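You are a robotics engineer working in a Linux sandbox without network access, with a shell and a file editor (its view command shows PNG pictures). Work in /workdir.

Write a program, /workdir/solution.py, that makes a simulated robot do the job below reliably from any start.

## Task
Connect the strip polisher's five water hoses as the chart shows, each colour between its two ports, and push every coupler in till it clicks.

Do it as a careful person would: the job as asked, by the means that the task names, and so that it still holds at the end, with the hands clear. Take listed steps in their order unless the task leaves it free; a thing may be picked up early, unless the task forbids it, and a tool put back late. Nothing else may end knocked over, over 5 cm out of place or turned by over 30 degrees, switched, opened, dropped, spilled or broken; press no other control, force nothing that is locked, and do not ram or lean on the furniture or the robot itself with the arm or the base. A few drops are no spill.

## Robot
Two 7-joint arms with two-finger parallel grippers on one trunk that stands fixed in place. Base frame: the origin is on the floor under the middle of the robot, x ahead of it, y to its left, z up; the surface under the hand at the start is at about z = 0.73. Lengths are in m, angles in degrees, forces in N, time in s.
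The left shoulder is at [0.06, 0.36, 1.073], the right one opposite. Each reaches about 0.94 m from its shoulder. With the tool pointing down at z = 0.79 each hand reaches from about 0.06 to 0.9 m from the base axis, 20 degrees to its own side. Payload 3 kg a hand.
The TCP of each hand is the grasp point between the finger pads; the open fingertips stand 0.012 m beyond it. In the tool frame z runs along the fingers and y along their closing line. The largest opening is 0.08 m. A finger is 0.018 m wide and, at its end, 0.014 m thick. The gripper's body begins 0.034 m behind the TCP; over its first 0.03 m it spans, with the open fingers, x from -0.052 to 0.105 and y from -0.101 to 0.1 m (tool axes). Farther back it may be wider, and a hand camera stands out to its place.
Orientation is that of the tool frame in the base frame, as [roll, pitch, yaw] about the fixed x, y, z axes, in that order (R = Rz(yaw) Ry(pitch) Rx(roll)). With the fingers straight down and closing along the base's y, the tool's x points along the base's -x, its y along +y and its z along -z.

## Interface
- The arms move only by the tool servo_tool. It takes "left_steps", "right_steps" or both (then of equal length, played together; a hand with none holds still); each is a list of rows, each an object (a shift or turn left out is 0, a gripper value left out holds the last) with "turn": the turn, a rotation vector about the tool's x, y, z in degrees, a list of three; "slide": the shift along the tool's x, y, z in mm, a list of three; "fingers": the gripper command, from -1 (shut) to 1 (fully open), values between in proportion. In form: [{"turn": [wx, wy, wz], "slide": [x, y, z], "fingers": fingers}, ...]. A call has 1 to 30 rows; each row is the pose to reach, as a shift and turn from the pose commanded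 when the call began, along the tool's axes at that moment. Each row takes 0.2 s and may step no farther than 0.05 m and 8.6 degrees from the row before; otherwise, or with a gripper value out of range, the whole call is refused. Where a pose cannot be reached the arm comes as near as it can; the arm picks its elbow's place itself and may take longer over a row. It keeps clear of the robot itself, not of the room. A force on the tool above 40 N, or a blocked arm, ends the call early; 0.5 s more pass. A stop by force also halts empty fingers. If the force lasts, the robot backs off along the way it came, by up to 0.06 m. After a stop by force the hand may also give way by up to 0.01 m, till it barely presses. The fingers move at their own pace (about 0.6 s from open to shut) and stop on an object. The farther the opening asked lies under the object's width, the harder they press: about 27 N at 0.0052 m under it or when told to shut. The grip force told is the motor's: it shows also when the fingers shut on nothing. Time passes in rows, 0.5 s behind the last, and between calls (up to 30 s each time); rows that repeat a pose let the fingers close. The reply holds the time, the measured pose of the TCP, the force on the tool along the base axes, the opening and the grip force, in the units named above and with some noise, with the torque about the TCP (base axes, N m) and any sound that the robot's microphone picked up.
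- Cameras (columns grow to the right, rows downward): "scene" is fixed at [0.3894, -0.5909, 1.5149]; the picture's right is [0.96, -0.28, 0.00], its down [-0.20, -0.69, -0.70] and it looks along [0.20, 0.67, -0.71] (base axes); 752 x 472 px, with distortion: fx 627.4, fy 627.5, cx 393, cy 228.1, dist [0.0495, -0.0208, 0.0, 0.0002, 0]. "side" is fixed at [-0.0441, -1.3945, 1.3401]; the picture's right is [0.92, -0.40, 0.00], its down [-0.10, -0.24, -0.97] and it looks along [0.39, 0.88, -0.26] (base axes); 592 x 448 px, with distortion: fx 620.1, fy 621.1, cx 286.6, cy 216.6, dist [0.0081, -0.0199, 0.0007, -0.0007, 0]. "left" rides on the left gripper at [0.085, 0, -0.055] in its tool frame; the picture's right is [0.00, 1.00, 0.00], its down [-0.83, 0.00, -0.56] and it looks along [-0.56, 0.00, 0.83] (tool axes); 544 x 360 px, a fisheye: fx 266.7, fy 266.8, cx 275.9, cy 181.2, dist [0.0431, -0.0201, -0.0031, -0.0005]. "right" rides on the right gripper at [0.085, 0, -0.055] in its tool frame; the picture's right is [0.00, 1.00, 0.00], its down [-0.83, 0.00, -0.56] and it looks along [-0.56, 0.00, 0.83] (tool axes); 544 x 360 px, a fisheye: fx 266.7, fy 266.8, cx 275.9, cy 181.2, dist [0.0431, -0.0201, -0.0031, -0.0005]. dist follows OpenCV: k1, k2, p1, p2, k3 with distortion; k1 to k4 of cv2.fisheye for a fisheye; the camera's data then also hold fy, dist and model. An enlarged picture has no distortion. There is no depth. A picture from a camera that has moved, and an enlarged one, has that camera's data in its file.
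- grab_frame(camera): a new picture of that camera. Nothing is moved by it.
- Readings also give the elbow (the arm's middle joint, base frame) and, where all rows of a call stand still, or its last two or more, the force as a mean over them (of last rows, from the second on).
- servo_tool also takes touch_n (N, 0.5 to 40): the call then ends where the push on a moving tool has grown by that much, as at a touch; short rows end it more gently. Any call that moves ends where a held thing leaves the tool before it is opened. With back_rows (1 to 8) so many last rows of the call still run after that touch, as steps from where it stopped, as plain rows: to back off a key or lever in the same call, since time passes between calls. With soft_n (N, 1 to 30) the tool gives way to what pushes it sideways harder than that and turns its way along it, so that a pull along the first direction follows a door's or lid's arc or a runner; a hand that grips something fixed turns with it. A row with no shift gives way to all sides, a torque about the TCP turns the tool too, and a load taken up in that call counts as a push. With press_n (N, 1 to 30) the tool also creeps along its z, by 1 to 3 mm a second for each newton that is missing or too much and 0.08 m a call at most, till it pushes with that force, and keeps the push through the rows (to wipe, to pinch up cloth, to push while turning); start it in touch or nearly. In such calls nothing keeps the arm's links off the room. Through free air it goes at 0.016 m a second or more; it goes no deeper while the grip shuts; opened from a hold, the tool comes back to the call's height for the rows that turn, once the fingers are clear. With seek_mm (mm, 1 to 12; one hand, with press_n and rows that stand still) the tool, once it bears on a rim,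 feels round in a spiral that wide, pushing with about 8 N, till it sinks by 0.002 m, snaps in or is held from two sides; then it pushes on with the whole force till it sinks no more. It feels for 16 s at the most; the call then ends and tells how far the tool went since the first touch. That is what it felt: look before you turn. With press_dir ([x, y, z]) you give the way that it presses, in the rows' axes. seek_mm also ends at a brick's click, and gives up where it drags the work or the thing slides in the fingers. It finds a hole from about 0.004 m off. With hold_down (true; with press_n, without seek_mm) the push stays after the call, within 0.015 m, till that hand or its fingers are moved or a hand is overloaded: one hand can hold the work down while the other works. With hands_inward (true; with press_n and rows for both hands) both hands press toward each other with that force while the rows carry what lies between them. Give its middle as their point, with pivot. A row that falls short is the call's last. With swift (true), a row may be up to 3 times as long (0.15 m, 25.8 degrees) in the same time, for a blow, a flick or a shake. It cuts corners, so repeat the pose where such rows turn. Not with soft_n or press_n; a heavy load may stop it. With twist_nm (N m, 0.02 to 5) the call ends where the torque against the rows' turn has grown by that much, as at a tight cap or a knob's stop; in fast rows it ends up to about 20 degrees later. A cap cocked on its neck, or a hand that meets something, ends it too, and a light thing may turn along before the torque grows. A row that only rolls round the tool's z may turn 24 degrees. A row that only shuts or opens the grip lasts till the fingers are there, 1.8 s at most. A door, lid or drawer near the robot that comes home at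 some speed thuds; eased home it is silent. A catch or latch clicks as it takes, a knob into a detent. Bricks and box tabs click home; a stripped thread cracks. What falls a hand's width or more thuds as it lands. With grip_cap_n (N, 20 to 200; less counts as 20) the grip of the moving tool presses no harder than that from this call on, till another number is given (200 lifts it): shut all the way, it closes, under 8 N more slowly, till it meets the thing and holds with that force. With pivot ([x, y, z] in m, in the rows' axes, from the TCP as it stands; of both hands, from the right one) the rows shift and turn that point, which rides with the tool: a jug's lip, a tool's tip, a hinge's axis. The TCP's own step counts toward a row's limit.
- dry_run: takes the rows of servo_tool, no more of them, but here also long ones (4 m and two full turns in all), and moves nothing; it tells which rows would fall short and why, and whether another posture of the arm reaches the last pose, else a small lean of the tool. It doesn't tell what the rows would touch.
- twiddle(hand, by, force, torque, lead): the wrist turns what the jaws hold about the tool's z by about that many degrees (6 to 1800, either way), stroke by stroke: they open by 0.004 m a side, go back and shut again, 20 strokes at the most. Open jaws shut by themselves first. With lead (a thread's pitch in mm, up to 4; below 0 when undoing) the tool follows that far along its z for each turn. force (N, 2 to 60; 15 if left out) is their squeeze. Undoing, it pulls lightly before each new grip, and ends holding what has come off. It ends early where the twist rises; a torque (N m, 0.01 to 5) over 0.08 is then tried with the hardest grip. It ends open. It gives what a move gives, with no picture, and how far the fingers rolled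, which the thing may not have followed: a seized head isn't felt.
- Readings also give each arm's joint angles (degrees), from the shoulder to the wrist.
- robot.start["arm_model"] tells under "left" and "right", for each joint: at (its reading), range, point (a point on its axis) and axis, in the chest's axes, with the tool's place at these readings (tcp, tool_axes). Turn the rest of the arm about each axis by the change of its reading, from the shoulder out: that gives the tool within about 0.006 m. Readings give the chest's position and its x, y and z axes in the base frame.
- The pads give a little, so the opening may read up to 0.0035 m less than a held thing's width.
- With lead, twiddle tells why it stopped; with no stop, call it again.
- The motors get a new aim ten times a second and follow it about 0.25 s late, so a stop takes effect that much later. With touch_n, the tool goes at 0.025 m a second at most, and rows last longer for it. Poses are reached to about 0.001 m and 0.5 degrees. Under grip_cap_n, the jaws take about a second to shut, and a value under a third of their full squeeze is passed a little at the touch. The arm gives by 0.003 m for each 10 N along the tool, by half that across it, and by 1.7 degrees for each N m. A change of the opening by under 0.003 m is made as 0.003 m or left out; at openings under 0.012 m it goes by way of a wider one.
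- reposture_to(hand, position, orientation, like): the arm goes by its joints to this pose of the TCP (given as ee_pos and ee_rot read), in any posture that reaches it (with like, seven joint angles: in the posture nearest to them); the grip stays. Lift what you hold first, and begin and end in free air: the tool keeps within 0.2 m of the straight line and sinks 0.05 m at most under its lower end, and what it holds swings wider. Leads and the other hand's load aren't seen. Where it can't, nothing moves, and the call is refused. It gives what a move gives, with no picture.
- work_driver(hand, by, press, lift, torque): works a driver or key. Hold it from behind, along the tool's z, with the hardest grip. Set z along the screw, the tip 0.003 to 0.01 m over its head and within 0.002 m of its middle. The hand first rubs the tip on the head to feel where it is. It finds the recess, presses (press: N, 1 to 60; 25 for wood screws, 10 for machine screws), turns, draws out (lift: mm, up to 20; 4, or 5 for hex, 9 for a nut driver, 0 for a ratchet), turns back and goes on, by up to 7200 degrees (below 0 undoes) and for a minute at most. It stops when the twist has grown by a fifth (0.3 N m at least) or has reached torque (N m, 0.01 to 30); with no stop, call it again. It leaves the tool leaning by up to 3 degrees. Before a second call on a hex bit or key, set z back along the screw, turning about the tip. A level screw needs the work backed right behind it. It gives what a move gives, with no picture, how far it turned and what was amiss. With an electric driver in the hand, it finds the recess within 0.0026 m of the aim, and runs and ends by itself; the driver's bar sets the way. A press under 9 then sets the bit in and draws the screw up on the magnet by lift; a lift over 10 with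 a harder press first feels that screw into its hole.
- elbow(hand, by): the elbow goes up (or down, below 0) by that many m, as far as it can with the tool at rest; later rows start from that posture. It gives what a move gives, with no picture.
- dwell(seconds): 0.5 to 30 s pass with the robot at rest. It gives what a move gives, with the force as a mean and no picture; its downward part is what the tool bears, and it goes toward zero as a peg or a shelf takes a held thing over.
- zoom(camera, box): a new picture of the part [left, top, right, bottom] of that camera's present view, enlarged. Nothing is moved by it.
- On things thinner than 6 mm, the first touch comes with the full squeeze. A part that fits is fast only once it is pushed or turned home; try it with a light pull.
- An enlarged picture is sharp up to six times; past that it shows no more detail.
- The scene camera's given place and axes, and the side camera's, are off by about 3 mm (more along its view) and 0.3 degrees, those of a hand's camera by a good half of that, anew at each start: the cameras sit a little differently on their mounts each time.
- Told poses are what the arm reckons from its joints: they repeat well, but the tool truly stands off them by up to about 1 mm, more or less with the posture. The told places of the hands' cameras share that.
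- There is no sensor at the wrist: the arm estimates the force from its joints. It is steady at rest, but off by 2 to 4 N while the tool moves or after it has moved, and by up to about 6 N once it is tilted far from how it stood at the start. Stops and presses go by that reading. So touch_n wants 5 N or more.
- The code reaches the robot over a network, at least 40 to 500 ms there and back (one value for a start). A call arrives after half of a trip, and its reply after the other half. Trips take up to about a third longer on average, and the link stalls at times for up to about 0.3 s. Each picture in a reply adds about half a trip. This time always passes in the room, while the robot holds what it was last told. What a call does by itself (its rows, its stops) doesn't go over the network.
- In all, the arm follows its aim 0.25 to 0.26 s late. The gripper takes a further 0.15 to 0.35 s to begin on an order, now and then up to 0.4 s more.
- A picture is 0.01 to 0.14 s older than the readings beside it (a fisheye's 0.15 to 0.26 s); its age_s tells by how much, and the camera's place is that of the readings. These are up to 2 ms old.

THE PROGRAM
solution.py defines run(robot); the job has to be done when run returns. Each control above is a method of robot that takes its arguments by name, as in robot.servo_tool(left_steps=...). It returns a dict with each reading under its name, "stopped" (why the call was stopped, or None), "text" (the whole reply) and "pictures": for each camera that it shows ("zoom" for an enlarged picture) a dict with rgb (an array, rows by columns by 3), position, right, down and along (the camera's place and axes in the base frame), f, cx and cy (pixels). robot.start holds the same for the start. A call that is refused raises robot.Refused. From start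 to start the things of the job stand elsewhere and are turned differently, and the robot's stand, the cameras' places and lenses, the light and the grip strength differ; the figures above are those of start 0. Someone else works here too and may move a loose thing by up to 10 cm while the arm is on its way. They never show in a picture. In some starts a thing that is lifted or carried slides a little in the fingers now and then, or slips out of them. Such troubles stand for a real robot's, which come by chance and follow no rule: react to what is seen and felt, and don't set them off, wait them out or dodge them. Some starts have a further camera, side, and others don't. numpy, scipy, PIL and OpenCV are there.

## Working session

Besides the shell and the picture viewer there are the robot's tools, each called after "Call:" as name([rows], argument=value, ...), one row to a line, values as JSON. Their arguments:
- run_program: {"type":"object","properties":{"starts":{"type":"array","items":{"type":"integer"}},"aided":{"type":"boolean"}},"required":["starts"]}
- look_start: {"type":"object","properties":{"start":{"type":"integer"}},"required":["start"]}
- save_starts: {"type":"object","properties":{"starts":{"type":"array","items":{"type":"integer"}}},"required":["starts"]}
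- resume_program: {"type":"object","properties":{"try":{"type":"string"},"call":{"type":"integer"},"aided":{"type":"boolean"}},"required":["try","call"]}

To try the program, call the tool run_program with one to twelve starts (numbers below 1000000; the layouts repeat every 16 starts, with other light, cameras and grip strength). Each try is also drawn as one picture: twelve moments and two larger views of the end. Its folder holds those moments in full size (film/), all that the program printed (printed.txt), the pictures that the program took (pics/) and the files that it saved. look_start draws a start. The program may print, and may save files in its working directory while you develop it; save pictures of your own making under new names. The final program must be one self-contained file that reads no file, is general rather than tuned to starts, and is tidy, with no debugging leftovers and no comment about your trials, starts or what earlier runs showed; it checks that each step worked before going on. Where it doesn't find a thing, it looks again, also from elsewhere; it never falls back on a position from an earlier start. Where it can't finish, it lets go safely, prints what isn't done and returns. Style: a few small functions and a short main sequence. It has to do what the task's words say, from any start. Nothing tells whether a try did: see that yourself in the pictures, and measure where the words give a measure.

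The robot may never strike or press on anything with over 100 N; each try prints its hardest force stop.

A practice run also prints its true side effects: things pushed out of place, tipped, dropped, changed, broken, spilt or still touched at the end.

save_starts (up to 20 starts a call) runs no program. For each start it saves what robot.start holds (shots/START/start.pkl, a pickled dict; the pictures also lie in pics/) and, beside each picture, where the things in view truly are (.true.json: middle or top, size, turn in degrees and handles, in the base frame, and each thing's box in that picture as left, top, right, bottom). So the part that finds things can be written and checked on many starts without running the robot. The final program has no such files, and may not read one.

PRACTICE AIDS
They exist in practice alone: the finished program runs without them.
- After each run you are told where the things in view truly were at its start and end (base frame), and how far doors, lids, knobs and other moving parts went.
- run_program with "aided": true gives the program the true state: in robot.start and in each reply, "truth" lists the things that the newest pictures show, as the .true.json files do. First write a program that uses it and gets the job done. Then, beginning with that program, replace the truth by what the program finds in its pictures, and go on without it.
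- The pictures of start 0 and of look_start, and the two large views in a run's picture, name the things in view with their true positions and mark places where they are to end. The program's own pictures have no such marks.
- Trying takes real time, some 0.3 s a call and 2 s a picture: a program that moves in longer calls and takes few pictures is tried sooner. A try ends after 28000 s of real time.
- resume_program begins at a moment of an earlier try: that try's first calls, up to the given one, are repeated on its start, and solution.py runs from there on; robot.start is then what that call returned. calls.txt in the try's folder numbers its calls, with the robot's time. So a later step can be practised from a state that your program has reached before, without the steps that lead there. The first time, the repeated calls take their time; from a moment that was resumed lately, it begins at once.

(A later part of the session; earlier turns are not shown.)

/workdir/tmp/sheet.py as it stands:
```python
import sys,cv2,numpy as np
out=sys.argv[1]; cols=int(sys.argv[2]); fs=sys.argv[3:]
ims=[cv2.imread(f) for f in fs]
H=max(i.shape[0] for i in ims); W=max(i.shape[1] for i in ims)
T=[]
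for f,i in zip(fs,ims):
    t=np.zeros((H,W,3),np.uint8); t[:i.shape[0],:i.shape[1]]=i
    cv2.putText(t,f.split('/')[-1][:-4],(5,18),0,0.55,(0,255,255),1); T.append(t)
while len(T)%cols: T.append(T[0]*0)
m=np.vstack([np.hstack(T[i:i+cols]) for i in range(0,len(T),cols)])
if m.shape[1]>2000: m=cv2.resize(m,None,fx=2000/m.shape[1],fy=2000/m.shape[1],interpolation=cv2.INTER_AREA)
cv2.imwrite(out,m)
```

Call:
run_program(starts=[0,7,9,13], aided=true)

```text
start 0: the program ran to its end; ended at 52 s after 43 calls; force stops 0; side effects: none; picture: runs/007_start0/film.png
truly, at the start (base frame, m): blue hose middle [0.618, 0.231, 0.734]; blue coupler middle [0.613, 0.388, 0.738], turned -5.0 degrees; blue coupler middle [0.623, 0.074, 0.738], turned -4.0 degrees; yellow hose middle [0.587, 0.096, 0.735]; yellow coupler middle [0.574, 0.368, 0.738], turned 7.0 degrees; yellow coupler middle [0.577, -0.176, 0.738], turned 19.0 degrees; red hose middle [0.587, 0.036, 0.734]; red coupler middle [0.554, 0.286, 0.738], turned 0.0 degrees; red coupler middle [0.627, -0.213, 0.738], turned 6.0 degrees; black hose middle [0.509, 0.159, 0.734]; black coupler middle [0.539, 0.44, 0.738], turned -7.0 degrees; black coupler middle [0.479, -0.123, 0.738], turned -8.0 degrees; green hose middle [0.428, 0.065, 0.734]; green coupler middle [0.42, 0.247, 0.738], turned -2.0 degrees; green coupler middle [0.438, -0.117, 0.738], turned -3.0 degrees
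truly, at the end (base frame, m): blue hose middle [0.501, 0.272, 0.737]; blue coupler middle [0.423, 0.409, 0.738], turned 28.0 degrees; blue coupler middle [0.594, 0.145, 0.739], turned -44.0 degrees; yellow hose middle [0.582, 0.096, 0.735]; yellow coupler middle [0.575, 0.368, 0.738], turned 1.0 degrees; yellow coupler middle [0.577, -0.176, 0.738], turned 15.0 degrees; red hose middle [0.587, 0.036, 0.734]; red coupler middle [0.554, 0.286, 0.738], turned -1.0 degrees; red coupler middle [0.627, -0.213, 0.738], turned 6.0 degrees; black hose middle [0.509, 0.159, 0.734]; black coupler middle [0.539, 0.44, 0.738], turned -7.0 degrees; black coupler middle [0.479, -0.123, 0.738], turned -8.0 degrees; green hose middle [0.428, 0.065, 0.734]; green coupler middle [0.42, 0.247, 0.738], turned -1.0 degrees; green coupler middle [0.438, -0.117, 0.738], turned -3.0 degrees
47 0.3851 0.81  ] [150. -27.] err [ 0.  -0.2  0.2] -0.0 -0.4 F [2.1 1.5 0.9] w 0.0268 q [-123  -19  126  153  113   28 -132] 
   l t 29.9 goal [0.4547 0.3849 0.756 ] [150. -28.] err [-0.1  1.3  0.4] 0.1 0.3 F [ 1.2  0.6 -0.3] w 0.0268 q [-127  -33  132  150  124   37 -137] 
   l t 31.8 goal [0.4546 0.3862 0.7564] [150. -27.] err [ 0.  -0.4  0.1] -0.0 0.1 F [ 1.1  1.  -1. ] w 0.04 q [-127  -33  132  150  124   37 -137] 
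   l t 32.8 goal [0.4546 0.3858 0.8365] [150. -27.] err [ 0.  -0.4 -0.1] -0.1 -0.1 F [ 0.9 -0.3 -1.7] w 0.04 q [-120  -10  123  155  106   21 -127] 
   l t 35.0 goal [0.58 0.25 0.93] [180.  12.] err [-0.5 -0.3  0.5] 0.2 0.0 F [ 0.2 -0.1 -0.3] w 0.04 q [-104  -36  109  118   38   68  -15] 
[(array([0.423, 0.409, 0.738]), 119), (array([0.594, 0.145, 0.739]), -49)]
   l t 37.4 goal [0.5566 0.1418 0.8741] [221. -27.] err [ 0.2  1.  -0.4] -0.1 -0.1 F [0.8 0.2 0. ] w 0.0358 q [-74 -60 107 131  56  35  39] 
   l t 38.8 goal [0.5798 0.1358 0.772 ] [221. -27.] err [-1.2 -0.2  0.4] -0.1 0.0 F [ 2.4  3.3 -0.1] w 0.0358 q [-86 -67 122 122  64  28  38] 
   l t 40.5 goal [0.5886 0.1436 0.7488] [221. -27.] err [-7.2 -6.1 18.6] 0.0 0.0 F [0.4 1.  1.3] w 0.0358 q [-87 -67 123 121  64  27  38] stopped in row 1 (left hand): the force on the too
touch depth 0.03184664252917469
   l t 41.3 goal [0.5811 0.1372 0.7683] [221. -27.] err [-0.1 -0.9  0. ] 0.0 0.1 F [-0.3  1.   0.2] w 0.0358 q [-87 -67 122 121  64  28  38] 
   l t 42.7 goal [0.581  0.1363 0.7683] [221. -27.] err [0.1 0.  0. ] 0.0 0.2 F [0.4 1.2 0.7] w 0.0 q [-87 -67 122 121  63  28  38] 
OPENING 0.0
   l t 43.7 goal [0.5611 0.1363 0.8283] [221. -27.] err [-0.6 -0.2 -0.4] -0.3 -0.2 F [ 1.2  1.1 -1. ] w 0.0 q [-79 -62 115 128  60  31  39] 
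OPENING 0.0
   l t 45.3 goal [0.4305 0.1361 0.81  ] [251. -27.] err [0.2 1.  0.5] 0.1 -0.3 F [ 2.6 -0.4  1.2] w 0.0 q [-59 -66 109 139  56  49  77] 
   l t 46.3 goal [0.4307 0.1371 0.756 ] [252. -27.] err [-0.5 -0.8  0.6] 0.1 0.3 F [ 0.5 -0.2  2.1] w 0.0 q [-64 -68 118 136  61  44  77] 
   l t 48.3 goal [0.4302 0.1363 0.7566] [252. -27.] err [0.1 0.1 0.1] 0.0 0.1 F [ 0.6 -0.1  2.1] w 0.04 q [-64 -68 118 136  61  44  77] 
   l t 49.3 goal [0.4303 0.1364 0.8367] [252. -27.] err [ 0.1 -0.3 -0.8] 0.0 0.1 F [ 0.7 -0.7  0.6] w 0.04 q [-56 -64 105 140  54  51  77] 
   l t 52.2 goal [0.58 0.25 0.93] [180.  12.] err [-0.1  0.1  1.4] -0.1 0.1 F [2.3 0.5 0.8] w 0.04 q [-105  -35  110  118   36   67  -14] 
[(array([0.423, 0.409, 0.738]), 119), (array([0.594, 0.145, 0.739]), -49)]

start 7: the program ran to its end; ended at 49 s after 43 calls; force stops 1, the hardest at 40 N; side effects: none; picture: runs/007_start7/film.png
truly, at the start (base frame, m): blue hose middle [0.749, 0.239, 0.734]; blue coupler middle [0.753, 0.397, 0.738], turned -8.0 degrees; blue coupler middle [0.744, 0.082, 0.738], turned -8.0 degrees; yellow hose middle [0.711, 0.162, 0.734]; yellow coupler middle [0.713, 0.434, 0.738], turned -7.0 degrees; yellow coupler middle [0.706, -0.111, 0.738], turned -7.0 degrees; red hose middle [0.644, 0.056, 0.734]; red coupler middle [0.637, 0.308, 0.738], turned 3.0 degrees; red coupler middle [0.648, -0.197, 0.738], turned 6.0 degrees; black hose middle [0.596, 0.065, 0.735]; black coupler middle [0.595, 0.347, 0.738], turned 1.0 degrees; black coupler middle [0.61, -0.218, 0.738], turned 12.0 degrees; green hose middle [0.582, 0.208, 0.735]; green coupler middle [0.547, 0.386, 0.738], turned 17.0 degrees; green coupler middle [0.588, 0.026, 0.739],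 turned -109.0 degrees
truly, at the end (base frame, m): blue hose middle [0.557, 0.242, 0.737]; blue coupler middle [0.563, 0.399, 0.739], turned -89.0 degrees; blue coupler middle [0.538, 0.085, 0.738], turned -2.0 degrees; yellow hose middle [0.7, 0.165, 0.734]; yellow coupler middle [0.713, 0.437, 0.738], turned -5.0 degrees; yellow coupler middle [0.706, -0.108, 0.738], turned 2.0 degrees; red hose middle [0.644, 0.056, 0.734]; red coupler middle [0.637, 0.308, 0.738], turned 2.0 degrees; red coupler middle [0.648, -0.197, 0.738], turned 5.0 degrees; black hose middle [0.596, 0.065, 0.735]; black coupler middle [0.596, 0.347, 0.738], turned -1.0 degrees; black coupler middle [0.61, -0.218, 0.738], turned 13.0 degrees; green hose middle [0.583, 0.208, 0.735]; green coupler middle [0.546, 0.386, 0.738], turned 63.0 degrees; green coupler middle [0.588, 0.026, 0.739], turned -128.0 degrees
34  128  108   40 -119] 
   l t 29.5 goal [0.5956 0.3955 0.8365] [147. -27.] err [-0.1  0.1 -0.4] 0.1 0.1 F [ 1.5 -2.2  0.2] w 0.0402 q [-128  -34  126  133   94   37 -110] 
   l t 31.6 goal [0.58 0.25 0.93] [180.  12.] err [0.1 0.3 1.6] 0.2 0.2 F [ 1.1 -1.2  1.1] w 0.0402 q [-102  -42  105  118   44   72  -18] 
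[(array([0.556, 0.409, 0.739]), 105), (array([0.716, 0.145, 0.739]), -43)]
   l t 34.0 goal [0.6789 0.1411 0.8741] [227. -27.] err [-0.3 -0.1 -0.6] -0.1 0.1 F [-0.1 -1.  -0.1] w 0.0359 q [-94 -72 107 106  58  48  42] 
   l t 35.5 goal [0.7027 0.1345 0.772 ] [227. -27.] err [ 0.  -0.7  0.3] -0.0 0.3 F [ 0.4 -2.1 -0.6] w 0.0359 q [-102  -80  116   96   62   42   45] 
   l t 37.6 goal [0.7108 0.1431 0.7488] [227. -27.] err [-0.7 -2.7  2.9] -0.2 -0.2 F [0.1 1.7 0.9] w 0.0363 q [-104  -82  117   94   62   42   46] stopped in row 1 (left hand): the force on the too stops so far: 1, the hardest at 40 N
touch depth 0.014671282844538858
   l t 38.4 goal [0.7098 0.1401 0.7526] [227. -27.] err [ 0.2 -0.6  0.1] 0.0 -0.0 F [-0.3  1.2  1. ] w 0.0359 q [-104  -82  117   94   62   42   46]  stops so far: 1, the hardest at 40 N
   l t 39.8 goal [0.71   0.1395 0.7527] [227. -27.] err [0.1 0.5 0.3] 0.0 0.0 F [0.5 0.1 1.9] w 0.0269 q [-104  -82  117   94   62   42   46]  stops so far: 1, the hardest at 40 N
OPENING 0.0269
   l t 41.0 goal [0.6901 0.14   0.813 ] [227. -27.] err [-0.3  0.1 -0.6] 0.0 0.0 F [ 0.  -0.1 -0.5] w 0.0269 q [-98 -76 113 102  60  44  44]  stops so far: 1, the hardest at 40 N
OPENING 0.0269
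   l t 42.6 goal [0.5598 0.1401 0.81  ] [257. -27.] err [ 0.  -0.1 -0.4] 0.0 -0.1 F [ 2.   0.  -1.5] w 0.0269 q [-80 -76 108 118  57  57  76]  stops so far: 1, the hardest at 40 N
   l t 43.6 goal [0.5598 0.14   0.756 ] [257. -27.] err [ 0.3 -0.7  0.4] -0.0 0.3 F [-0.2  0.2 -0.3] w 0.0269 q [-83 -79 114 115  61  54  76]  stops so far: 1, the hardest at 40 N
   l t 45.1 goal [0.5601 0.1393 0.7564] [257. -27.] err [-0.2  0.1  0. ] 0.0 0.0 F [ 0.1 -0.4  0.3] w 0.0402 q [-83 -79 114 115  61  54  76]  stops so far: 1, the hardest at 40 N
   l t 46.1 goal [0.5599 0.1394 0.8364] [257. -27.] err [-0.4  0.6 -0.4] -0.0 0.1 F [-0.4  1.3 -1.5] w 0.0402 q [-79 -75 105 118  56  60  75]  stops so far: 1, the hardest at 40 N
   l t 49.0 goal [0.58 0.25 0.93] [180.  12.] err [ 0.2 -1.4  1. ] 0.0 0.0 F [ 0.1 -2.9 -0.9] w 0.0402 q [-102  -41  106  118   43   71  -18]  stops so far: 1, the hardest at 40 N
[(array([0.563, 0.399, 0.739]), 92), (array([0.538, 0.085, 0.738]), -100)]

start 9: the program ran to its end; ended at 46 s after 43 calls; force stops 0; side effects: none; picture: runs/007_start9/film.png
truly, at the start (base frame, m): blue hose middle [0.679, 0.161, 0.738]; blue coupler middle [0.714, 0.315, 0.738], turned 169.0 degrees; blue coupler middle [0.647, 0.007, 0.738], turned -15.0 degrees; yellow hose middle [0.667, 0.121, 0.734]; yellow coupler middle [0.692, 0.391, 0.738], turned -14.0 degrees; yellow coupler middle [0.645, -0.149, 0.738], turned -12.0 degrees; red hose middle [0.591, 0.07, 0.734]; red coupler middle [0.582, 0.322, 0.738], turned -1.0 degrees; red coupler middle [0.597, -0.183, 0.738], turned 0.0 degrees; black hose middle [0.505, 0.111, 0.734]; black coupler middle [0.478, 0.392, 0.738], turned 0.0 degrees; black coupler middle [0.532, -0.17, 0.738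], turned 1.0 degrees; green hose middle [0.481, 0.074, 0.734]; green coupler middle [0.469, 0.256, 0.738], turned -1.0 degrees; green coupler middle [0.495, -0.108, 0.738], turned -2.0 degrees
truly, at the end (base frame, m): blue hose middle [0.544, 0.142, 0.74]; blue coupler middle [0.669, 0.22, 0.739], turned 113.0 degrees; blue coupler middle [0.495, 0.007, 0.738], turned 1.0 degrees; yellow hose middle [0.659, 0.122, 0.734]; yellow coupler middle [0.69, 0.389, 0.738], turned -18.0 degrees; yellow coupler middle [0.645, -0.149, 0.738], turned -9.0 degrees; red hose middle [0.591, 0.07, 0.734]; red coupler middle [0.582, 0.322, 0.738], turned -1.0 degrees; red coupler middle [0.597, -0.183, 0.738], turned 0.0 degrees; black hose middle [0.506, 0.111, 0.734]; black coupler middle [0.478, 0.392, 0.738], turned 9.0 degrees; black coupler middle [0.532, -0.171, 0.738], turned 5.0 degrees; green hose middle [0.48, 0.074, 0.734]; green coupler middle [0.469, 0.256, 0.738], turned 3.0 degrees; green coupler middle [0.495, -0.108, 0.738], turned 3.0 degrees
.2 -0.2 F [0.3 1.4 0.8] w 0.0 q [-122  -30  131  138  103   32 -118] 
   l t 25.5 goal [0.551 0.314 0.756] [140. -27.] err [ 0.3  0.4 -0.6] 0.1 -0.0 F [0.  0.3 0. ] w 0.0 q [-126  -40  136  135  113   37 -124] 
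   l t 26.9 goal [0.5513 0.3144 0.7554] [140. -27.] err [ 0.  -0.1  0. ] -0.1 -0.0 F [0.4 1.4 0.3] w 0.0399 q [-126  -40  136  135  112   37 -124] 
   l t 27.8 goal [0.5513 0.3143 0.8354] [140. -27.] err [ 0.   0.  -0.1] -0.0 0.1 F [ 0.8 -0.1 -0.2] w 0.0399 q [-120  -25  129  140   97   30 -114] 
   l t 29.8 goal [0.58 0.25 0.93] [180.  12.] err [-0.5 -0.1  0. ] -0.1 0.0 F [ 0.7 -1.1 -0.9] w 0.0399 q [-102  -39  107  118   40   69  -17] 
[(array([0.714, 0.315, 0.738]), 80), (array([0.647, 0.007, 0.738]), -103)]
   l t 32.0 goal [0.6101 0.0112 0.8731] [167. -27.] err [-0.3 -0.2  1.7] 0.3 0.2 F [ 2.5  0.  -0.4] w 0.0359 q [-91 -47 126 116  69  21 -23] 
   l t 33.4 goal [0.6312 0.0133 0.771 ] [167. -27.] err [ 0.8  0.3 -0.5] -0.5 -0.3 F [0.8 0.5 0.3] w 0.0359 q [-103  -59  139  105   82   16  -33] 
   l t 35.4 goal [0.6427 0.0106 0.7478] [166. -27.] err [-1.   0.9  5.1] 0.0 -0.0 F [ 1.2  2.4 -0.8] w 0.0359 q [-105  -62  140  101   82   16  -33] stopped in row 1 (left hand): the force on the too
touch depth 0.016089905377284067
   l t 36.2 goal [0.6413 0.0116 0.7538] [166. -27.] err [-1.  -0.3 -0.8] -0.0 0.0 F [ 0.6  0.9 -0.8] w 0.0359 q [-105  -62  140  102   82   16  -33] 
   l t 38.0 goal [0.6403 0.0113 0.753 ] [166. -27.] err [0.1 0.1 0.5] 0.0 0.0 F [0.9 0.3 0. ] w 0.0269 q [-105  -62  140  102   82   16  -33] 
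OPENING 0.0269
   l t 39.0 goal [0.6204 0.0114 0.8135] [166. -27.] err [ 0.1 -0.5 -0.5] 0.0 0.1 F [ 0.5  0.8 -2. ] w 0.0269 q [-98 -54 134 110  78  18 -30] 
OPENING 0.0269
   l t 40.5 goal [0.4905 0.0109 0.81  ] [197. -27.] err [0.6 0.6 0.7] 0.2 -0.1 F [ 1.4  0.3 -0.7] w 0.0269 q [-68 -60 119 128  66  24  25] 
   l t 41.5 goal [0.4911 0.0115 0.756 ] [197. -27.] err [-0.2 -1.1  0.4] 0.0 0.1 F [ 1.1 -0.1  0.5] w 0.0269 q [-73 -64 127 124  71  20  23] 
   l t 42.8 goal [0.4909 0.0104 0.7564] [197. -27.] err [ 0.1  0.4 -1. ] 0.0 0.0 F [ 0.5 -0.3 -0.1] w 0.0399 q [-73 -64 127 124  71  20  23] 
   l t 43.8 goal [0.491  0.0108 0.8354] [197. -27.] err [-0.5 -0.4  1.1] 0.0 0.1 F [ 0.8 -1.5 -0.6] w 0.0399 q [-65 -59 116 129  63  27  26] 
   l t 46.0 goal [0.58 0.25 0.93] [180.  12.] err [-0.2 -0.6  0.3] -0.1 0.0 F [ 0.5 -1.1  0.5] w 0.0399 q [-103  -38  108  118   40   69  -16] 
[(array([0.669, 0.22 , 0.739]), 18), (array([0.495, 0.007, 0.738]), -87)]

start 13: the program ran to its end; ended at 60 s after 43 calls; force stops 0; side effects: wl blue hose a on the floor; picture: runs/007_start13/film.png
truly, at the start (base frame, m): blue hose middle [0.689, 0.218, 0.734]; blue coupler middle [0.681, 0.375, 0.738], turned -1.0 degrees; blue coupler middle [0.707, 0.061, 0.738], turned 8.0 degrees; yellow hose middle [0.644, 0.065, 0.734]; yellow coupler middle [0.638, 0.338, 0.738], turned -3.0 degrees; yellow coupler middle [0.649, -0.207, 0.738], turned -1.0 degrees; red hose middle [0.609, 0.112, 0.734]; red coupler middle [0.594, 0.363, 0.738], turned 5.0 degrees; red coupler middle [0.587, -0.138, 0.738], turned -12.0 degrees; black hose middle [0.542, 0.187, 0.734]; black coupler middle [0.552, 0.469, 0.738], turned -8.0 degrees; black coupler middle [0.532, -0.096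, 0.738], turned -7.0 degrees; green hose middle [0.482, 0.083, 0.734]; green coupler middle [0.489, 0.266, 0.738], turned -6.0 degrees; green coupler middle [0.478, -0.099, 0.738], turned -8.0 degrees
truly, at the end (base frame, m): blue hose middle [0.168, 0.134, 0.046]; blue coupler middle [0.294, 0.049, 0.012], turned 76.0 degrees; blue coupler middle [0.031, 0.209, 0.054], turned -119.0 degrees; yellow hose middle [0.641, 0.066, 0.734]; yellow coupler middle [0.638, 0.339, 0.738], turned -2.0 degrees; yellow coupler middle [0.649, -0.206, 0.738], turned -2.0 degrees; red hose middle [0.608, 0.112, 0.734]; red coupler middle [0.594, 0.364, 0.738], turned 9.0 degrees; red coupler middle [0.587, -0.139, 0.738], turned -10.0 degrees; black hose middle [0.542, 0.187, 0.734]; black coupler middle [0.552, 0.469, 0.738], turned -4.0 degrees; black coupler middle [0.532, -0.096, 0.738], turned -4.0 degrees; green hose middle [0.482, 0.083, 0.734]; green coupler middle [0.489, 0.266, 0.738], turned -5.0 degrees; green coupler middle [0.478, -0.099, 0.738], turned -6.0 degrees
.1 F [ 0.3 -0.3 -0.7] w 0.0268 q [ -41   27   44  135  118   -4 -153] 
   l t 31.5 goal [0.5227 0.371  0.756 ] [150. -27.] err [0.7 1.4 0.8] -0.1 -0.2 F [-0.6  0.3 -0.9] w 0.0268 q [ -23   31   24  131  130    4 -164] 
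   l t 33.4 goal [0.5234 0.3724 0.7568] [150. -27.] err [-0.4  0.2 -0.9] 0.1 0.0 F [ 0.   0.7 -0.3] w 0.0396 q [ -23   31   23  131  130    4 -164] 
   l t 34.7 goal [0.523  0.3726 0.8359] [150. -27.] err [-0.1 -1.   0. ] -0.0 0.3 F [ 0.4 -0.5 -1.3] w 0.0396 q [ -54   28   59  137  112  -10 -148] 
   l t 37.8 goal [0.58 0.25 0.93] [180.  12.] err [-0.8 -0.1  0.6] -0.1 0.0 F [ 0.   0.2 -0.9] w 0.0396 q [ 20  14  -9 121   5  58   8] 
[(array([0.489, 0.382, 0.738]), 108), (array([0.651, 0.117, 0.739]), -45)]
   l t 40.7 goal [0.6138 0.1133 0.8741] [225. -27.] err [ 0.2  0.6 -0.1] 0.2 -0.0 F [-0.5  0.2 -1.3] w 0.0356 q [ 54  27 -28 120 -27  32  98] 
   l t 42.3 goal [0.6374 0.1069 0.772 ] [225. -27.] err [-0.3 -0.6  0.3] -0.2 0.1 F [-0.9 -0.3 -0.3] w 0.0356 q [ 51  43 -25 111 -24  24 100] 
   l t 44.9 goal [0.6457 0.1152 0.7488] [225. -27.] err [-0.7 -2.1  5.4] -0.0 -0.1 F [ 0.4 -1.2  1.5] w 0.0356 q [ 49  46 -24 110 -24  22 100] stopped in row 1 (left hand): the force on the too
touch depth 0.01672139480116822
   l t 45.9 goal [0.6447 0.1128 0.7551] [225. -27.] err [-0.7  0.9 -0.9] 0.0 0.0 F [-0.1 -1.2  0.2] w 0.0356 q [ 49  46 -24 110 -24  22 100] 
   l t 47.9 goal [0.644  0.1137 0.7542] [225. -27.] err [ 0.  -0.2  0.4] 0.0 0.0 F [-0.2 -1.  -0.5] w 0.0268 q [ 49  46 -24 110 -24  22 100] 
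OPENING 0.0268
   l t 49.3 goal [0.624  0.1135 0.8146] [225. -27.] err [ 0.3 -0.4 -0.8] 0.0 0.1 F [ 0.   0.8 -1.3] w 0.0268 q [ 53  36 -26 116 -25  26  99] 
OPENING 0.0268
   l t 51.4 goal [0.4943 0.1131 0.81  ] [255. -27.] err [-0.4  0.3  0.6] -0.2 -0.2 F [ 0.8 -0.3 -1.5] w 0.0268 q [ 80  33 -43 130  -5  37 119] 
   l t 52.6 goal [0.4939 0.1134 0.756 ] [255. -27.] err [ 0.2 -1.5  1.8] 0.1 0.1 F [-3.3 -1.1  4.7] w 0.0268 q [ 83  44 -43 128  10  32 111] 
   l t 55.5 goal [0.4941 0.1119 0.7578] [255. -27.] err [ 0.3  1.4 -2.2] -0.0 0.1 F [-0.5  1.2 -0.9] w 0.0396 q [ 84  45 -44 128  12  32 110] 
   l t 56.7 goal [0.4944 0.1133 0.8356] [255. -27.] err [-0.4  0.4  0.1] -0.2 0.1 F [-0.3  0.5 -0.9] w 0.0396 q [ 97  39 -58 131  14  40 105]  heard: thud, thud
   l t 59.7 goal [0.58 0.25 0.93] [180.  12.] err [-0.1 -1.2  0. ] -0.2 0.3 F [-0.2  0.5 -0.4] w 0.0396 q [ 50  18 -40 120  16  60   0] 
[(array([0.031, 0.209, 0.054]), 151), (array([0.294, 0.049, 0.012]), -35)]
```

```bash
ls /workdir/runs
```

```text
002_start0
003_start0
004_start0
005_start0
006_start6
007_start0
007_start13
007_start7
007_start9
```

```bash
cd /workdir; for s in 7 9 13; do echo == $s; cut -c1-230 runs/007_start$s/printed.txt | head -26; done
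```

```text
== 7
   l t 3.5 goal [0.45 0.33 1.  ] [180. -50.] err [-0.4  0.9 -0.6] 0.1 0.1 F [-0.2 -2.2  0.6] w 0.08 q [-40 -46  65 165 126  18 -86] 
   r t 5.5 goal [ 0.45 -0.08  1.  ] [180. -50.] err [-0.2 -0.7  0. ] 0.0 -0.5 F [ 2.8 -1.7 -2.4] w 0.08 q [-27 -28  62 151 -80   6 118] 
   l t 7.6 goal [0.53 0.34 0.87] [180. -15.] err [ 0.6 -0.8  1.4] 0.0 0.1 F [ 0.2 -1.8  0.3] w 0.08 q [-96 -30 108 146  71  25 -47] 
   r t 9.3 goal [ 0.53 -0.04  0.87] [180. -15.] err [-1.1  1.1 -1.2] -0.2 0.5 F [ 2.   0.2 -1.3] w 0.08 q [-24  36  60 126 -68  41  83] 
   l t 11.2 goal [0.58 0.34 0.93] [180.  12.] err [-0.6 -0.5 -0.3] 0.0 -0.2 F [-0.2 -2.6 -2.2] w 0.08 q [-108  -39  105  120   40   68  -26] 
   r t 12.6 goal [ 0.58 -0.04  0.93] [180.  12.] err [-0.3  0.6  0.9] 0.2 0.0 F [-1.6  0.9 -1.2] w 0.08 q [-24  49  67 101 -39  72  55] 
   r t 15.6 goal [ 0.42 -0.35  1.02] [180.   0.] err [-0.8  0.1 -0.3] 0.1 -0.2 F [ 0.3  1.9 -0.4] w 0.08 q [-115   57  122  153  -49   74   40] 
   l t 17.3 goal [0.7152 0.3948 0.8731] [178. -27.] err [ 0.  -0.6  0.6] -0.0 0.2 F [ 0.9 -1.9 -0.2] w 0.0359 q [-132  -44  128  114   82   28  -61] 
   l t 18.7 goal [0.7361 0.3952 0.771 ] [177. -27.] err [ 0.8  0.1 -1.4] 0.0 -0.1 F [-1.   0.2  1.5] w 0.0359 q [-138  -60  135  103   96   28  -68] 
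   l t 20.7 goal [0.7479 0.3947 0.7478] [178. -27.] err [-2.4  0.2  5. ] 0.0 -0.1 F [ 1.1 -1.1  0.1] w 0.0359 q [-139  -63  136  100   98   28  -68] stopped in row 1 (left hand): the force on the too
touch depth 0.016547199409455336
   l t 21.5 goal [0.745  0.3949 0.7537] [178. -27.] err [0.7 0.2 0.1] 0.0 0.0 F [ 1.  -1.9  0.3] w 0.0359 q [-139  -63  135  100   97   28  -68] 
   l t 23.3 goal [0.7457 0.3951 0.7538] [178. -27.] err [ 0.  -0.1  0. ] -0.1 -0.0 F [ 0.9 -1.8  0.4] w 0.0269 q [-139  -63  135  100   97   28  -68] 
OPENING 0.0269
   l t 24.3 goal [0.7257 0.395  0.8138] [177. -27.] err [-0.7  0.6 -1.7] 0.1 0.1 F [ 1.  -0.8  0. ] w 0.0269 q [-134  -55  130  109   93   30  -66] 
OPENING 0.0269
   l t 26.0 goal [0.595  0.3956 0.81  ] [148. -27.] err [ 0.2 -1.   1. ] -0.1 0.1 F [ 0.4 -2.6  0.6] w 0.0269 q [-130  -37  128  131   99   38 -113] 
   l t 27.0 goal [0.5952 0.3946 0.756 ] [147. -27.] err [0.5 0.9 0.3] -0.2 -0.2 F [-1.5 -3.2  1.2] w 0.0269 q [-135  -46  134  128  108   40 -119] 
   l t 28.4 goal [0.5957 0.3955 0.7563] [147. -27.] err [-0.1  0.   0.2] 0.0 0.0 F [-1.5 -2.8  1.4] w 0.0402 q [-135  -46  134  128  108   40 -119] 
   l t 29.5 goal [0.5956 0.3955 0.8365] [147. -27.] err [-0.1  0.1 -0.4] 0.1 0.1 F [ 1.5 -2.2  0.2] w 0.0402 q [-128  -34  126  133   94   37 -110] 
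   l t 31.6 goal [0.58 0.25 0.93] [180.  12.] err [0.1 0.3 1.6] 0.2 0.2 F [ 1.1 -1.2  1.1] w 0.0402 q [-102  -42  105  118   44   72  -18] 
[(array([0.556, 0.409, 0.739]), 105), (array([0.716, 0.145, 0.739]), -43)]
   l t 34.0 goal [0.6789 0.1411 0.8741] [227. -27.] err [-0.3 -0.1 -0.6] -0.1 0.1 F [-0.1 -1.  -0.1] w 0.0359 q [-94 -72 107 106  58  48  42] 
   l t 35.5 goal [0.7027 0.1345 0.772 ] [227. -27.] err [ 0.  -0.7  0.3] -0.0 0.3 F [ 0.4 -2.1 -0.6] w 0.0359 q [-102  -80  116   96   62   42   45] 
   l t 37.6 goal [0.7108 0.1431 0.7488] [227. -27.] err [-0.7 -2.7  2.9] -0.2 -0.2 F [0.1 1.7 0.9] w 0.0363 q [-104  -82  117   94   62   42   46] stopped in row 1 (left hand): the force on the too stops so far: 1, the hardest at 
touch depth 0.014671282844538858
== 9
   l t 3.5 goal [0.45 0.33 1.  ] [180. -50.] err [0.  0.2 0. ] -0.0 -0.3 F [-0.2 -0.8  0.5] w 0.08 q [-40 -47  66 166 126  19 -86] 
   r t 5.7 goal [ 0.45 -0.08  1.  ] [180. -50.] err [-0.4 -0.4 -0.7] -0.1 -0.1 F [-0.4 -0.4  2.2] w 0.08 q [-22 -23  57 151 -83  10 119] 
   l t 7.8 goal [0.53 0.34 0.87] [180. -15.] err [-0.1 -0.5 -0.2] -0.1 0.4 F [ 0.7 -0.7 -0.7] w 0.08 q [-96 -30 108 146  71  25 -48] 
   r t 9.3 goal [ 0.53 -0.04  0.87] [180. -15.] err [-0.3  1.2  0.8] 0.0 0.4 F [-1.2  0.8  1.8] w 0.08 q [-22  33  56 126 -65  38  81] 
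   l t 11.0 goal [0.58 0.34 0.93] [180.  12.] err [-0.7 -0.2 -0.1] 0.0 -0.2 F [ 0.4 -1.3  0.1] w 0.08 q [-108  -39  105  120   40   68  -26] 
   r t 12.5 goal [ 0.58 -0.04  0.93] [180.  12.] err [ 0.2 -0.7 -0.2] -0.1 -0.3 F [-1.5  0.2  0.5] w 0.08 q [-22  45  63 102 -35  69  53] 
   r t 15.1 goal [ 0.42 -0.35  1.02] [180.   0.] err [ 0.6 -0.4 -0.3] 0.2 -0.1 F [-0.2  0.2 -0.1] w 0.08 q [-117   54  123  153  -46   72   38] 
   l t 16.9 goal [0.676  0.3139 0.8731] [170. -27.] err [0.  0.4 0.1] -0.0 0.1 F [ 1.6 -0.2  0.5] w 0.0363 q [-121  -39  128  121   84   24  -66] 
   l t 18.3 goal [0.697  0.3154 0.771 ] [170. -27.] err [ 0.2 -1.4 -0.5] 0.1 -0.1 F [ 1.6  0.6 -0.5] w 0.0363 q [-131  -54  138  110  100   24  -76] 
   l t 19.7 goal [0.7087 0.3134 0.7478] [170. -27.] err [-7.2  0.8 14. ] 0.0 -0.1 F [-0.7  0.4  0.8] w 0.0363 q [-131  -55  138  109  102   25  -76] stopped in row 1 (left hand): the force on the too
touch depth 0.02673468517474038
   l t 20.5 goal [0.7011 0.3143 0.7627] [170. -27.] err [ 0.3 -0.1  0.2] 0.0 0.1 F [-0.3  1.2 -0.1] w 0.0363 q [-131  -55  138  109  101   25  -76] 
   l t 21.9 goal [0.7014 0.3142 0.7629] [170. -27.] err [-0.1 -0.1  0. ] -0.1 -0.2 F [-0.7  0.7 -1.4] w 0.0 q [-131  -55  138  109  101   24  -76] 
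OPENING 0.0
   l t 22.9 goal [0.6813 0.3141 0.8229] [170. -27.] err [-0.1  0.3  0.1] -0.1 0.4 F [ 2.1 -0.6  0. ] w 0.0 q [-126  -46  134  117   94   24  -72] 
OPENING 0.0
   l t 24.6 goal [0.5512 0.3144 0.81  ] [140. -27.] err [-0.2 -0.4  0. ] 0.2 -0.2 F [0.3 1.4 0.8] w 0.0 q [-122  -30  131  138  103   32 -118] 
   l t 25.5 goal [0.551 0.314 0.756] [140. -27.] err [ 0.3  0.4 -0.6] 0.1 -0.0 F [0.  0.3 0. ] w 0.0 q [-126  -40  136  135  113   37 -124] 
   l t 26.9 goal [0.5513 0.3144 0.7554] [140. -27.] err [ 0.  -0.1  0. ] -0.1 -0.0 F [0.4 1.4 0.3] w 0.0399 q [-126  -40  136  135  112   37 -124] 
   l t 27.8 goal [0.5513 0.3143 0.8354] [140. -27.] err [ 0.   0.  -0.1] -0.0 0.1 F [ 0.8 -0.1 -0.2] w 0.0399 q [-120  -25  129  140   97   30 -114] 
   l t 29.8 goal [0.58 0.25 0.93] [180.  12.] err [-0.5 -0.1  0. ] -0.1 0.0 F [ 0.7 -1.1 -0.9] w 0.0399 q [-102  -39  107  118   40   69  -17] 
[(array([0.714, 0.315, 0.738]), 80), (array([0.647, 0.007, 0.738]), -103)]
   l t 32.0 goal [0.6101 0.0112 0.8731] [167. -27.] err [-0.3 -0.2  1.7] 0.3 0.2 F [ 2.5  0.  -0.4] w 0.0359 q [-91 -47 126 116  69  21 -23] 
   l t 33.4 goal [0.6312 0.0133 0.771 ] [167. -27.] err [ 0.8  0.3 -0.5] -0.5 -0.3 F [0.8 0.5 0.3] w 0.0359 q [-103  -59  139  105   82   16  -33] 
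   l t 35.4 goal [0.6427 0.0106 0.7478] [166. -27.] err [-1.   0.9  5.1] 0.0 -0.0 F [ 1.2  2.4 -0.8] w 0.0359 q [-105  -62  140  101   82   16  -33] stopped in row 1 (left hand): the force on the too
touch depth 0.016089905377284067
== 13
   l t 3.6 goal [0.45 0.33 1.  ] [180. -50.] err [-0.4  1.   0. ] 0.0 -0.0 F [-0.1  0.6 -0.4] w 0.08 q [-37 -42  61 164 129  14 -93] 
   r t 6.3 goal [ 0.45 -0.08  1.  ] [180. -50.] err [-0.2 -0.3 -0.2] 0.0 0.1 F [2.1 2.7 0.6] w 0.08 q [-22 -23  56 151 -83  10 119] 
   l t 9.3 goal [0.53 0.34 0.87] [180. -15.] err [ 0.4 -1.6 -0.2] -0.1 -0.1 F [-0.1  0.3 -0.5] w 0.08 q [ -39   31   55  125  122  -33 -122] 
   r t 11.2 goal [ 0.53 -0.04  0.87] [180. -15.] err [-0.2 -0.4 -0.1] 0.0 0.2 F [0.4 0.1 1.1] w 0.08 q [-21  32  55 127 -64  37  81] 
   l t 13.3 goal [0.58 0.34 0.93] [180.  12.] err [-42.   -0.5 -50.7] 0.0 -22.6 F [ 0.2  0.  -0.6] w 0.08 q [ -11   26   19  114  163  -33 -161]  left hand out of reach, approached as far as the arm can: row 1 (row 1: joint 5, 6 a
   r t 14.9 goal [ 0.58 -0.04  0.93] [180.  12.] err [-0.1  0.4  0.6] -0.1 -0.2 F [-0.6  0.3 -0.1] w 0.08 q [-22  46  63 102 -35  70  53] 
   r t 18.7 goal [ 0.42 -0.35  1.02] [180.   0.] err [0.2 0.2 0.8] 0.3 -0.3 F [0.9 0.2 0.3] w 0.08 q [-118   55  123  153  -46   72   38] 
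   l t 20.1 goal [0.6433 0.3725 0.8731] [180. -27.] err [ 0.9 -0.4 -0.6] -0.1 0.2 F [-0.4  0.3 -1.4] w 0.0356 q [ -17   32   24  105  143  -21 -148] 
   l t 21.7 goal [0.6642 0.3725 0.771 ] [180. -27.] err [-0.3  0.6  0.7] -0.1 -0.2 F [ 0.5 -0.4 -0.8] w 0.0356 q [  -4   44   11  101  136  -12 -137] 
   l t 24.2 goal [0.676  0.3725 0.7478] [180. -27.] err [-2.7 -0.1  5.9] 0.0 0.0 F [ 0.6  0.3 -1.4] w 0.0356 q [  -4   47   11   98  134  -12 -136] stopped in row 1 (left hand): the force on the too
touch depth 0.017484529277751945
   l t 25.2 goal [0.6728 0.3724 0.7546] [180. -27.] err [-0.3  0.3  0.2] 0.0 0.0 F [-0.4 -0.4 -2. ] w 0.0356 q [  -4   47   10   98  134  -12 -136] 
   l t 27.0 goal [0.6725 0.3727 0.7548] [180. -27.] err [0.  0.1 0.2] 0.0 -0.0 F [-0.5 -0.5 -1.4] w 0.0268 q [  -4   47   10   98  134  -12 -135] 
OPENING 0.0268
   l t 28.2 goal [0.6525 0.3728 0.815 ] [180. -27.] err [ 0.3 -0.7 -1.3] -0.0 0.1 F [ 0.6  0.3 -1.5] w 0.0268 q [  -9   38   17  105  133  -15 -135] 
OPENING 0.0268
   l t 30.3 goal [0.5228 0.3721 0.81  ] [150. -27.] err [-0.1 -1.1  0.4] 0.3 -0.1 F [ 0.3 -0.3 -0.7] w 0.0268 q [ -41   27   44  135  118   -4 -153] 
   l t 31.5 goal [0.5227 0.371  0.756 ] [150. -27.] err [0.7 1.4 0.8] -0.1 -0.2 F [-0.6  0.3 -0.9] w 0.0268 q [ -23   31   24  131  130    4 -164] 
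   l t 33.4 goal [0.5234 0.3724 0.7568] [150. -27.] err [-0.4  0.2 -0.9] 0.1 0.0 F [ 0.   0.7 -0.3] w 0.0396 q [ -23   31   23  131  130    4 -164] 
   l t 34.7 goal [0.523  0.3726 0.8359] [150. -27.] err [-0.1 -1.   0. ] -0.0 0.3 F [ 0.4 -0.5 -1.3] w 0.0396 q [ -54   28   59  137  112  -10 -148] 
   l t 37.8 goal [0.58 0.25 0.93] [180.  12.] err [-0.8 -0.1  0.6] -0.1 0.0 F [ 0.   0.2 -0.9] w 0.0396 q [ 20  14  -9 121   5  58   8] 
[(array([0.489, 0.382, 0.738]), 108), (array([0.651, 0.117, 0.739]), -45)]
   l t 40.7 goal [0.6138 0.1133 0.8741] [225. -27.] err [ 0.2  0.6 -0.1] 0.2 -0.0 F [-0.5  0.2 -1.3] w 0.0356 q [ 54  27 -28 120 -27  32  98] 
   l t 42.3 goal [0.6374 0.1069 0.772 ] [225. -27.] err [-0.3 -0.6  0.3] -0.2 0.1 F [-0.9 -0.3 -0.3] w 0.0356 q [ 51  43 -25 111 -24  24 100] 
   l t 44.9 goal [0.6457 0.1152 0.7488] [225. -27.] err [-0.7 -2.1  5.4] -0.0 -0.1 F [ 0.4 -1.2  1.5] w 0.0356 q [ 49  46 -24 110 -24  22 100] stopped in row 1 (left hand): the force on the too
touch depth 0.01672139480116822
```

View /workdir/runs/007_start13/film.png

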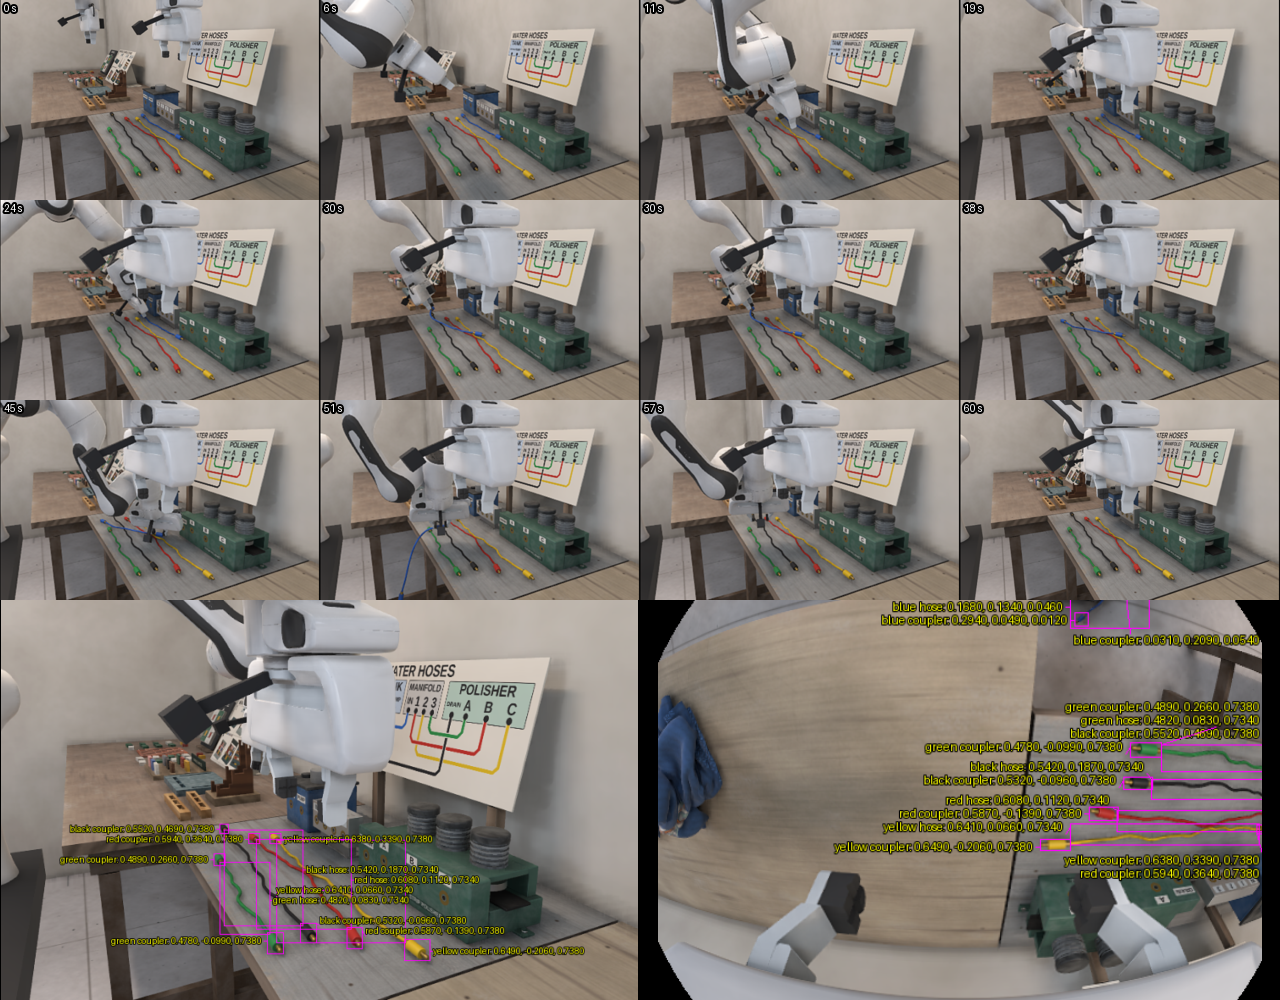

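```bash
cd /workdir; python tmp/sheet.py tmp/b.png 4 $(ls runs/007_start13/pics/*.png | grep -v 000_ | head -16)
```

```text
(no output)
```

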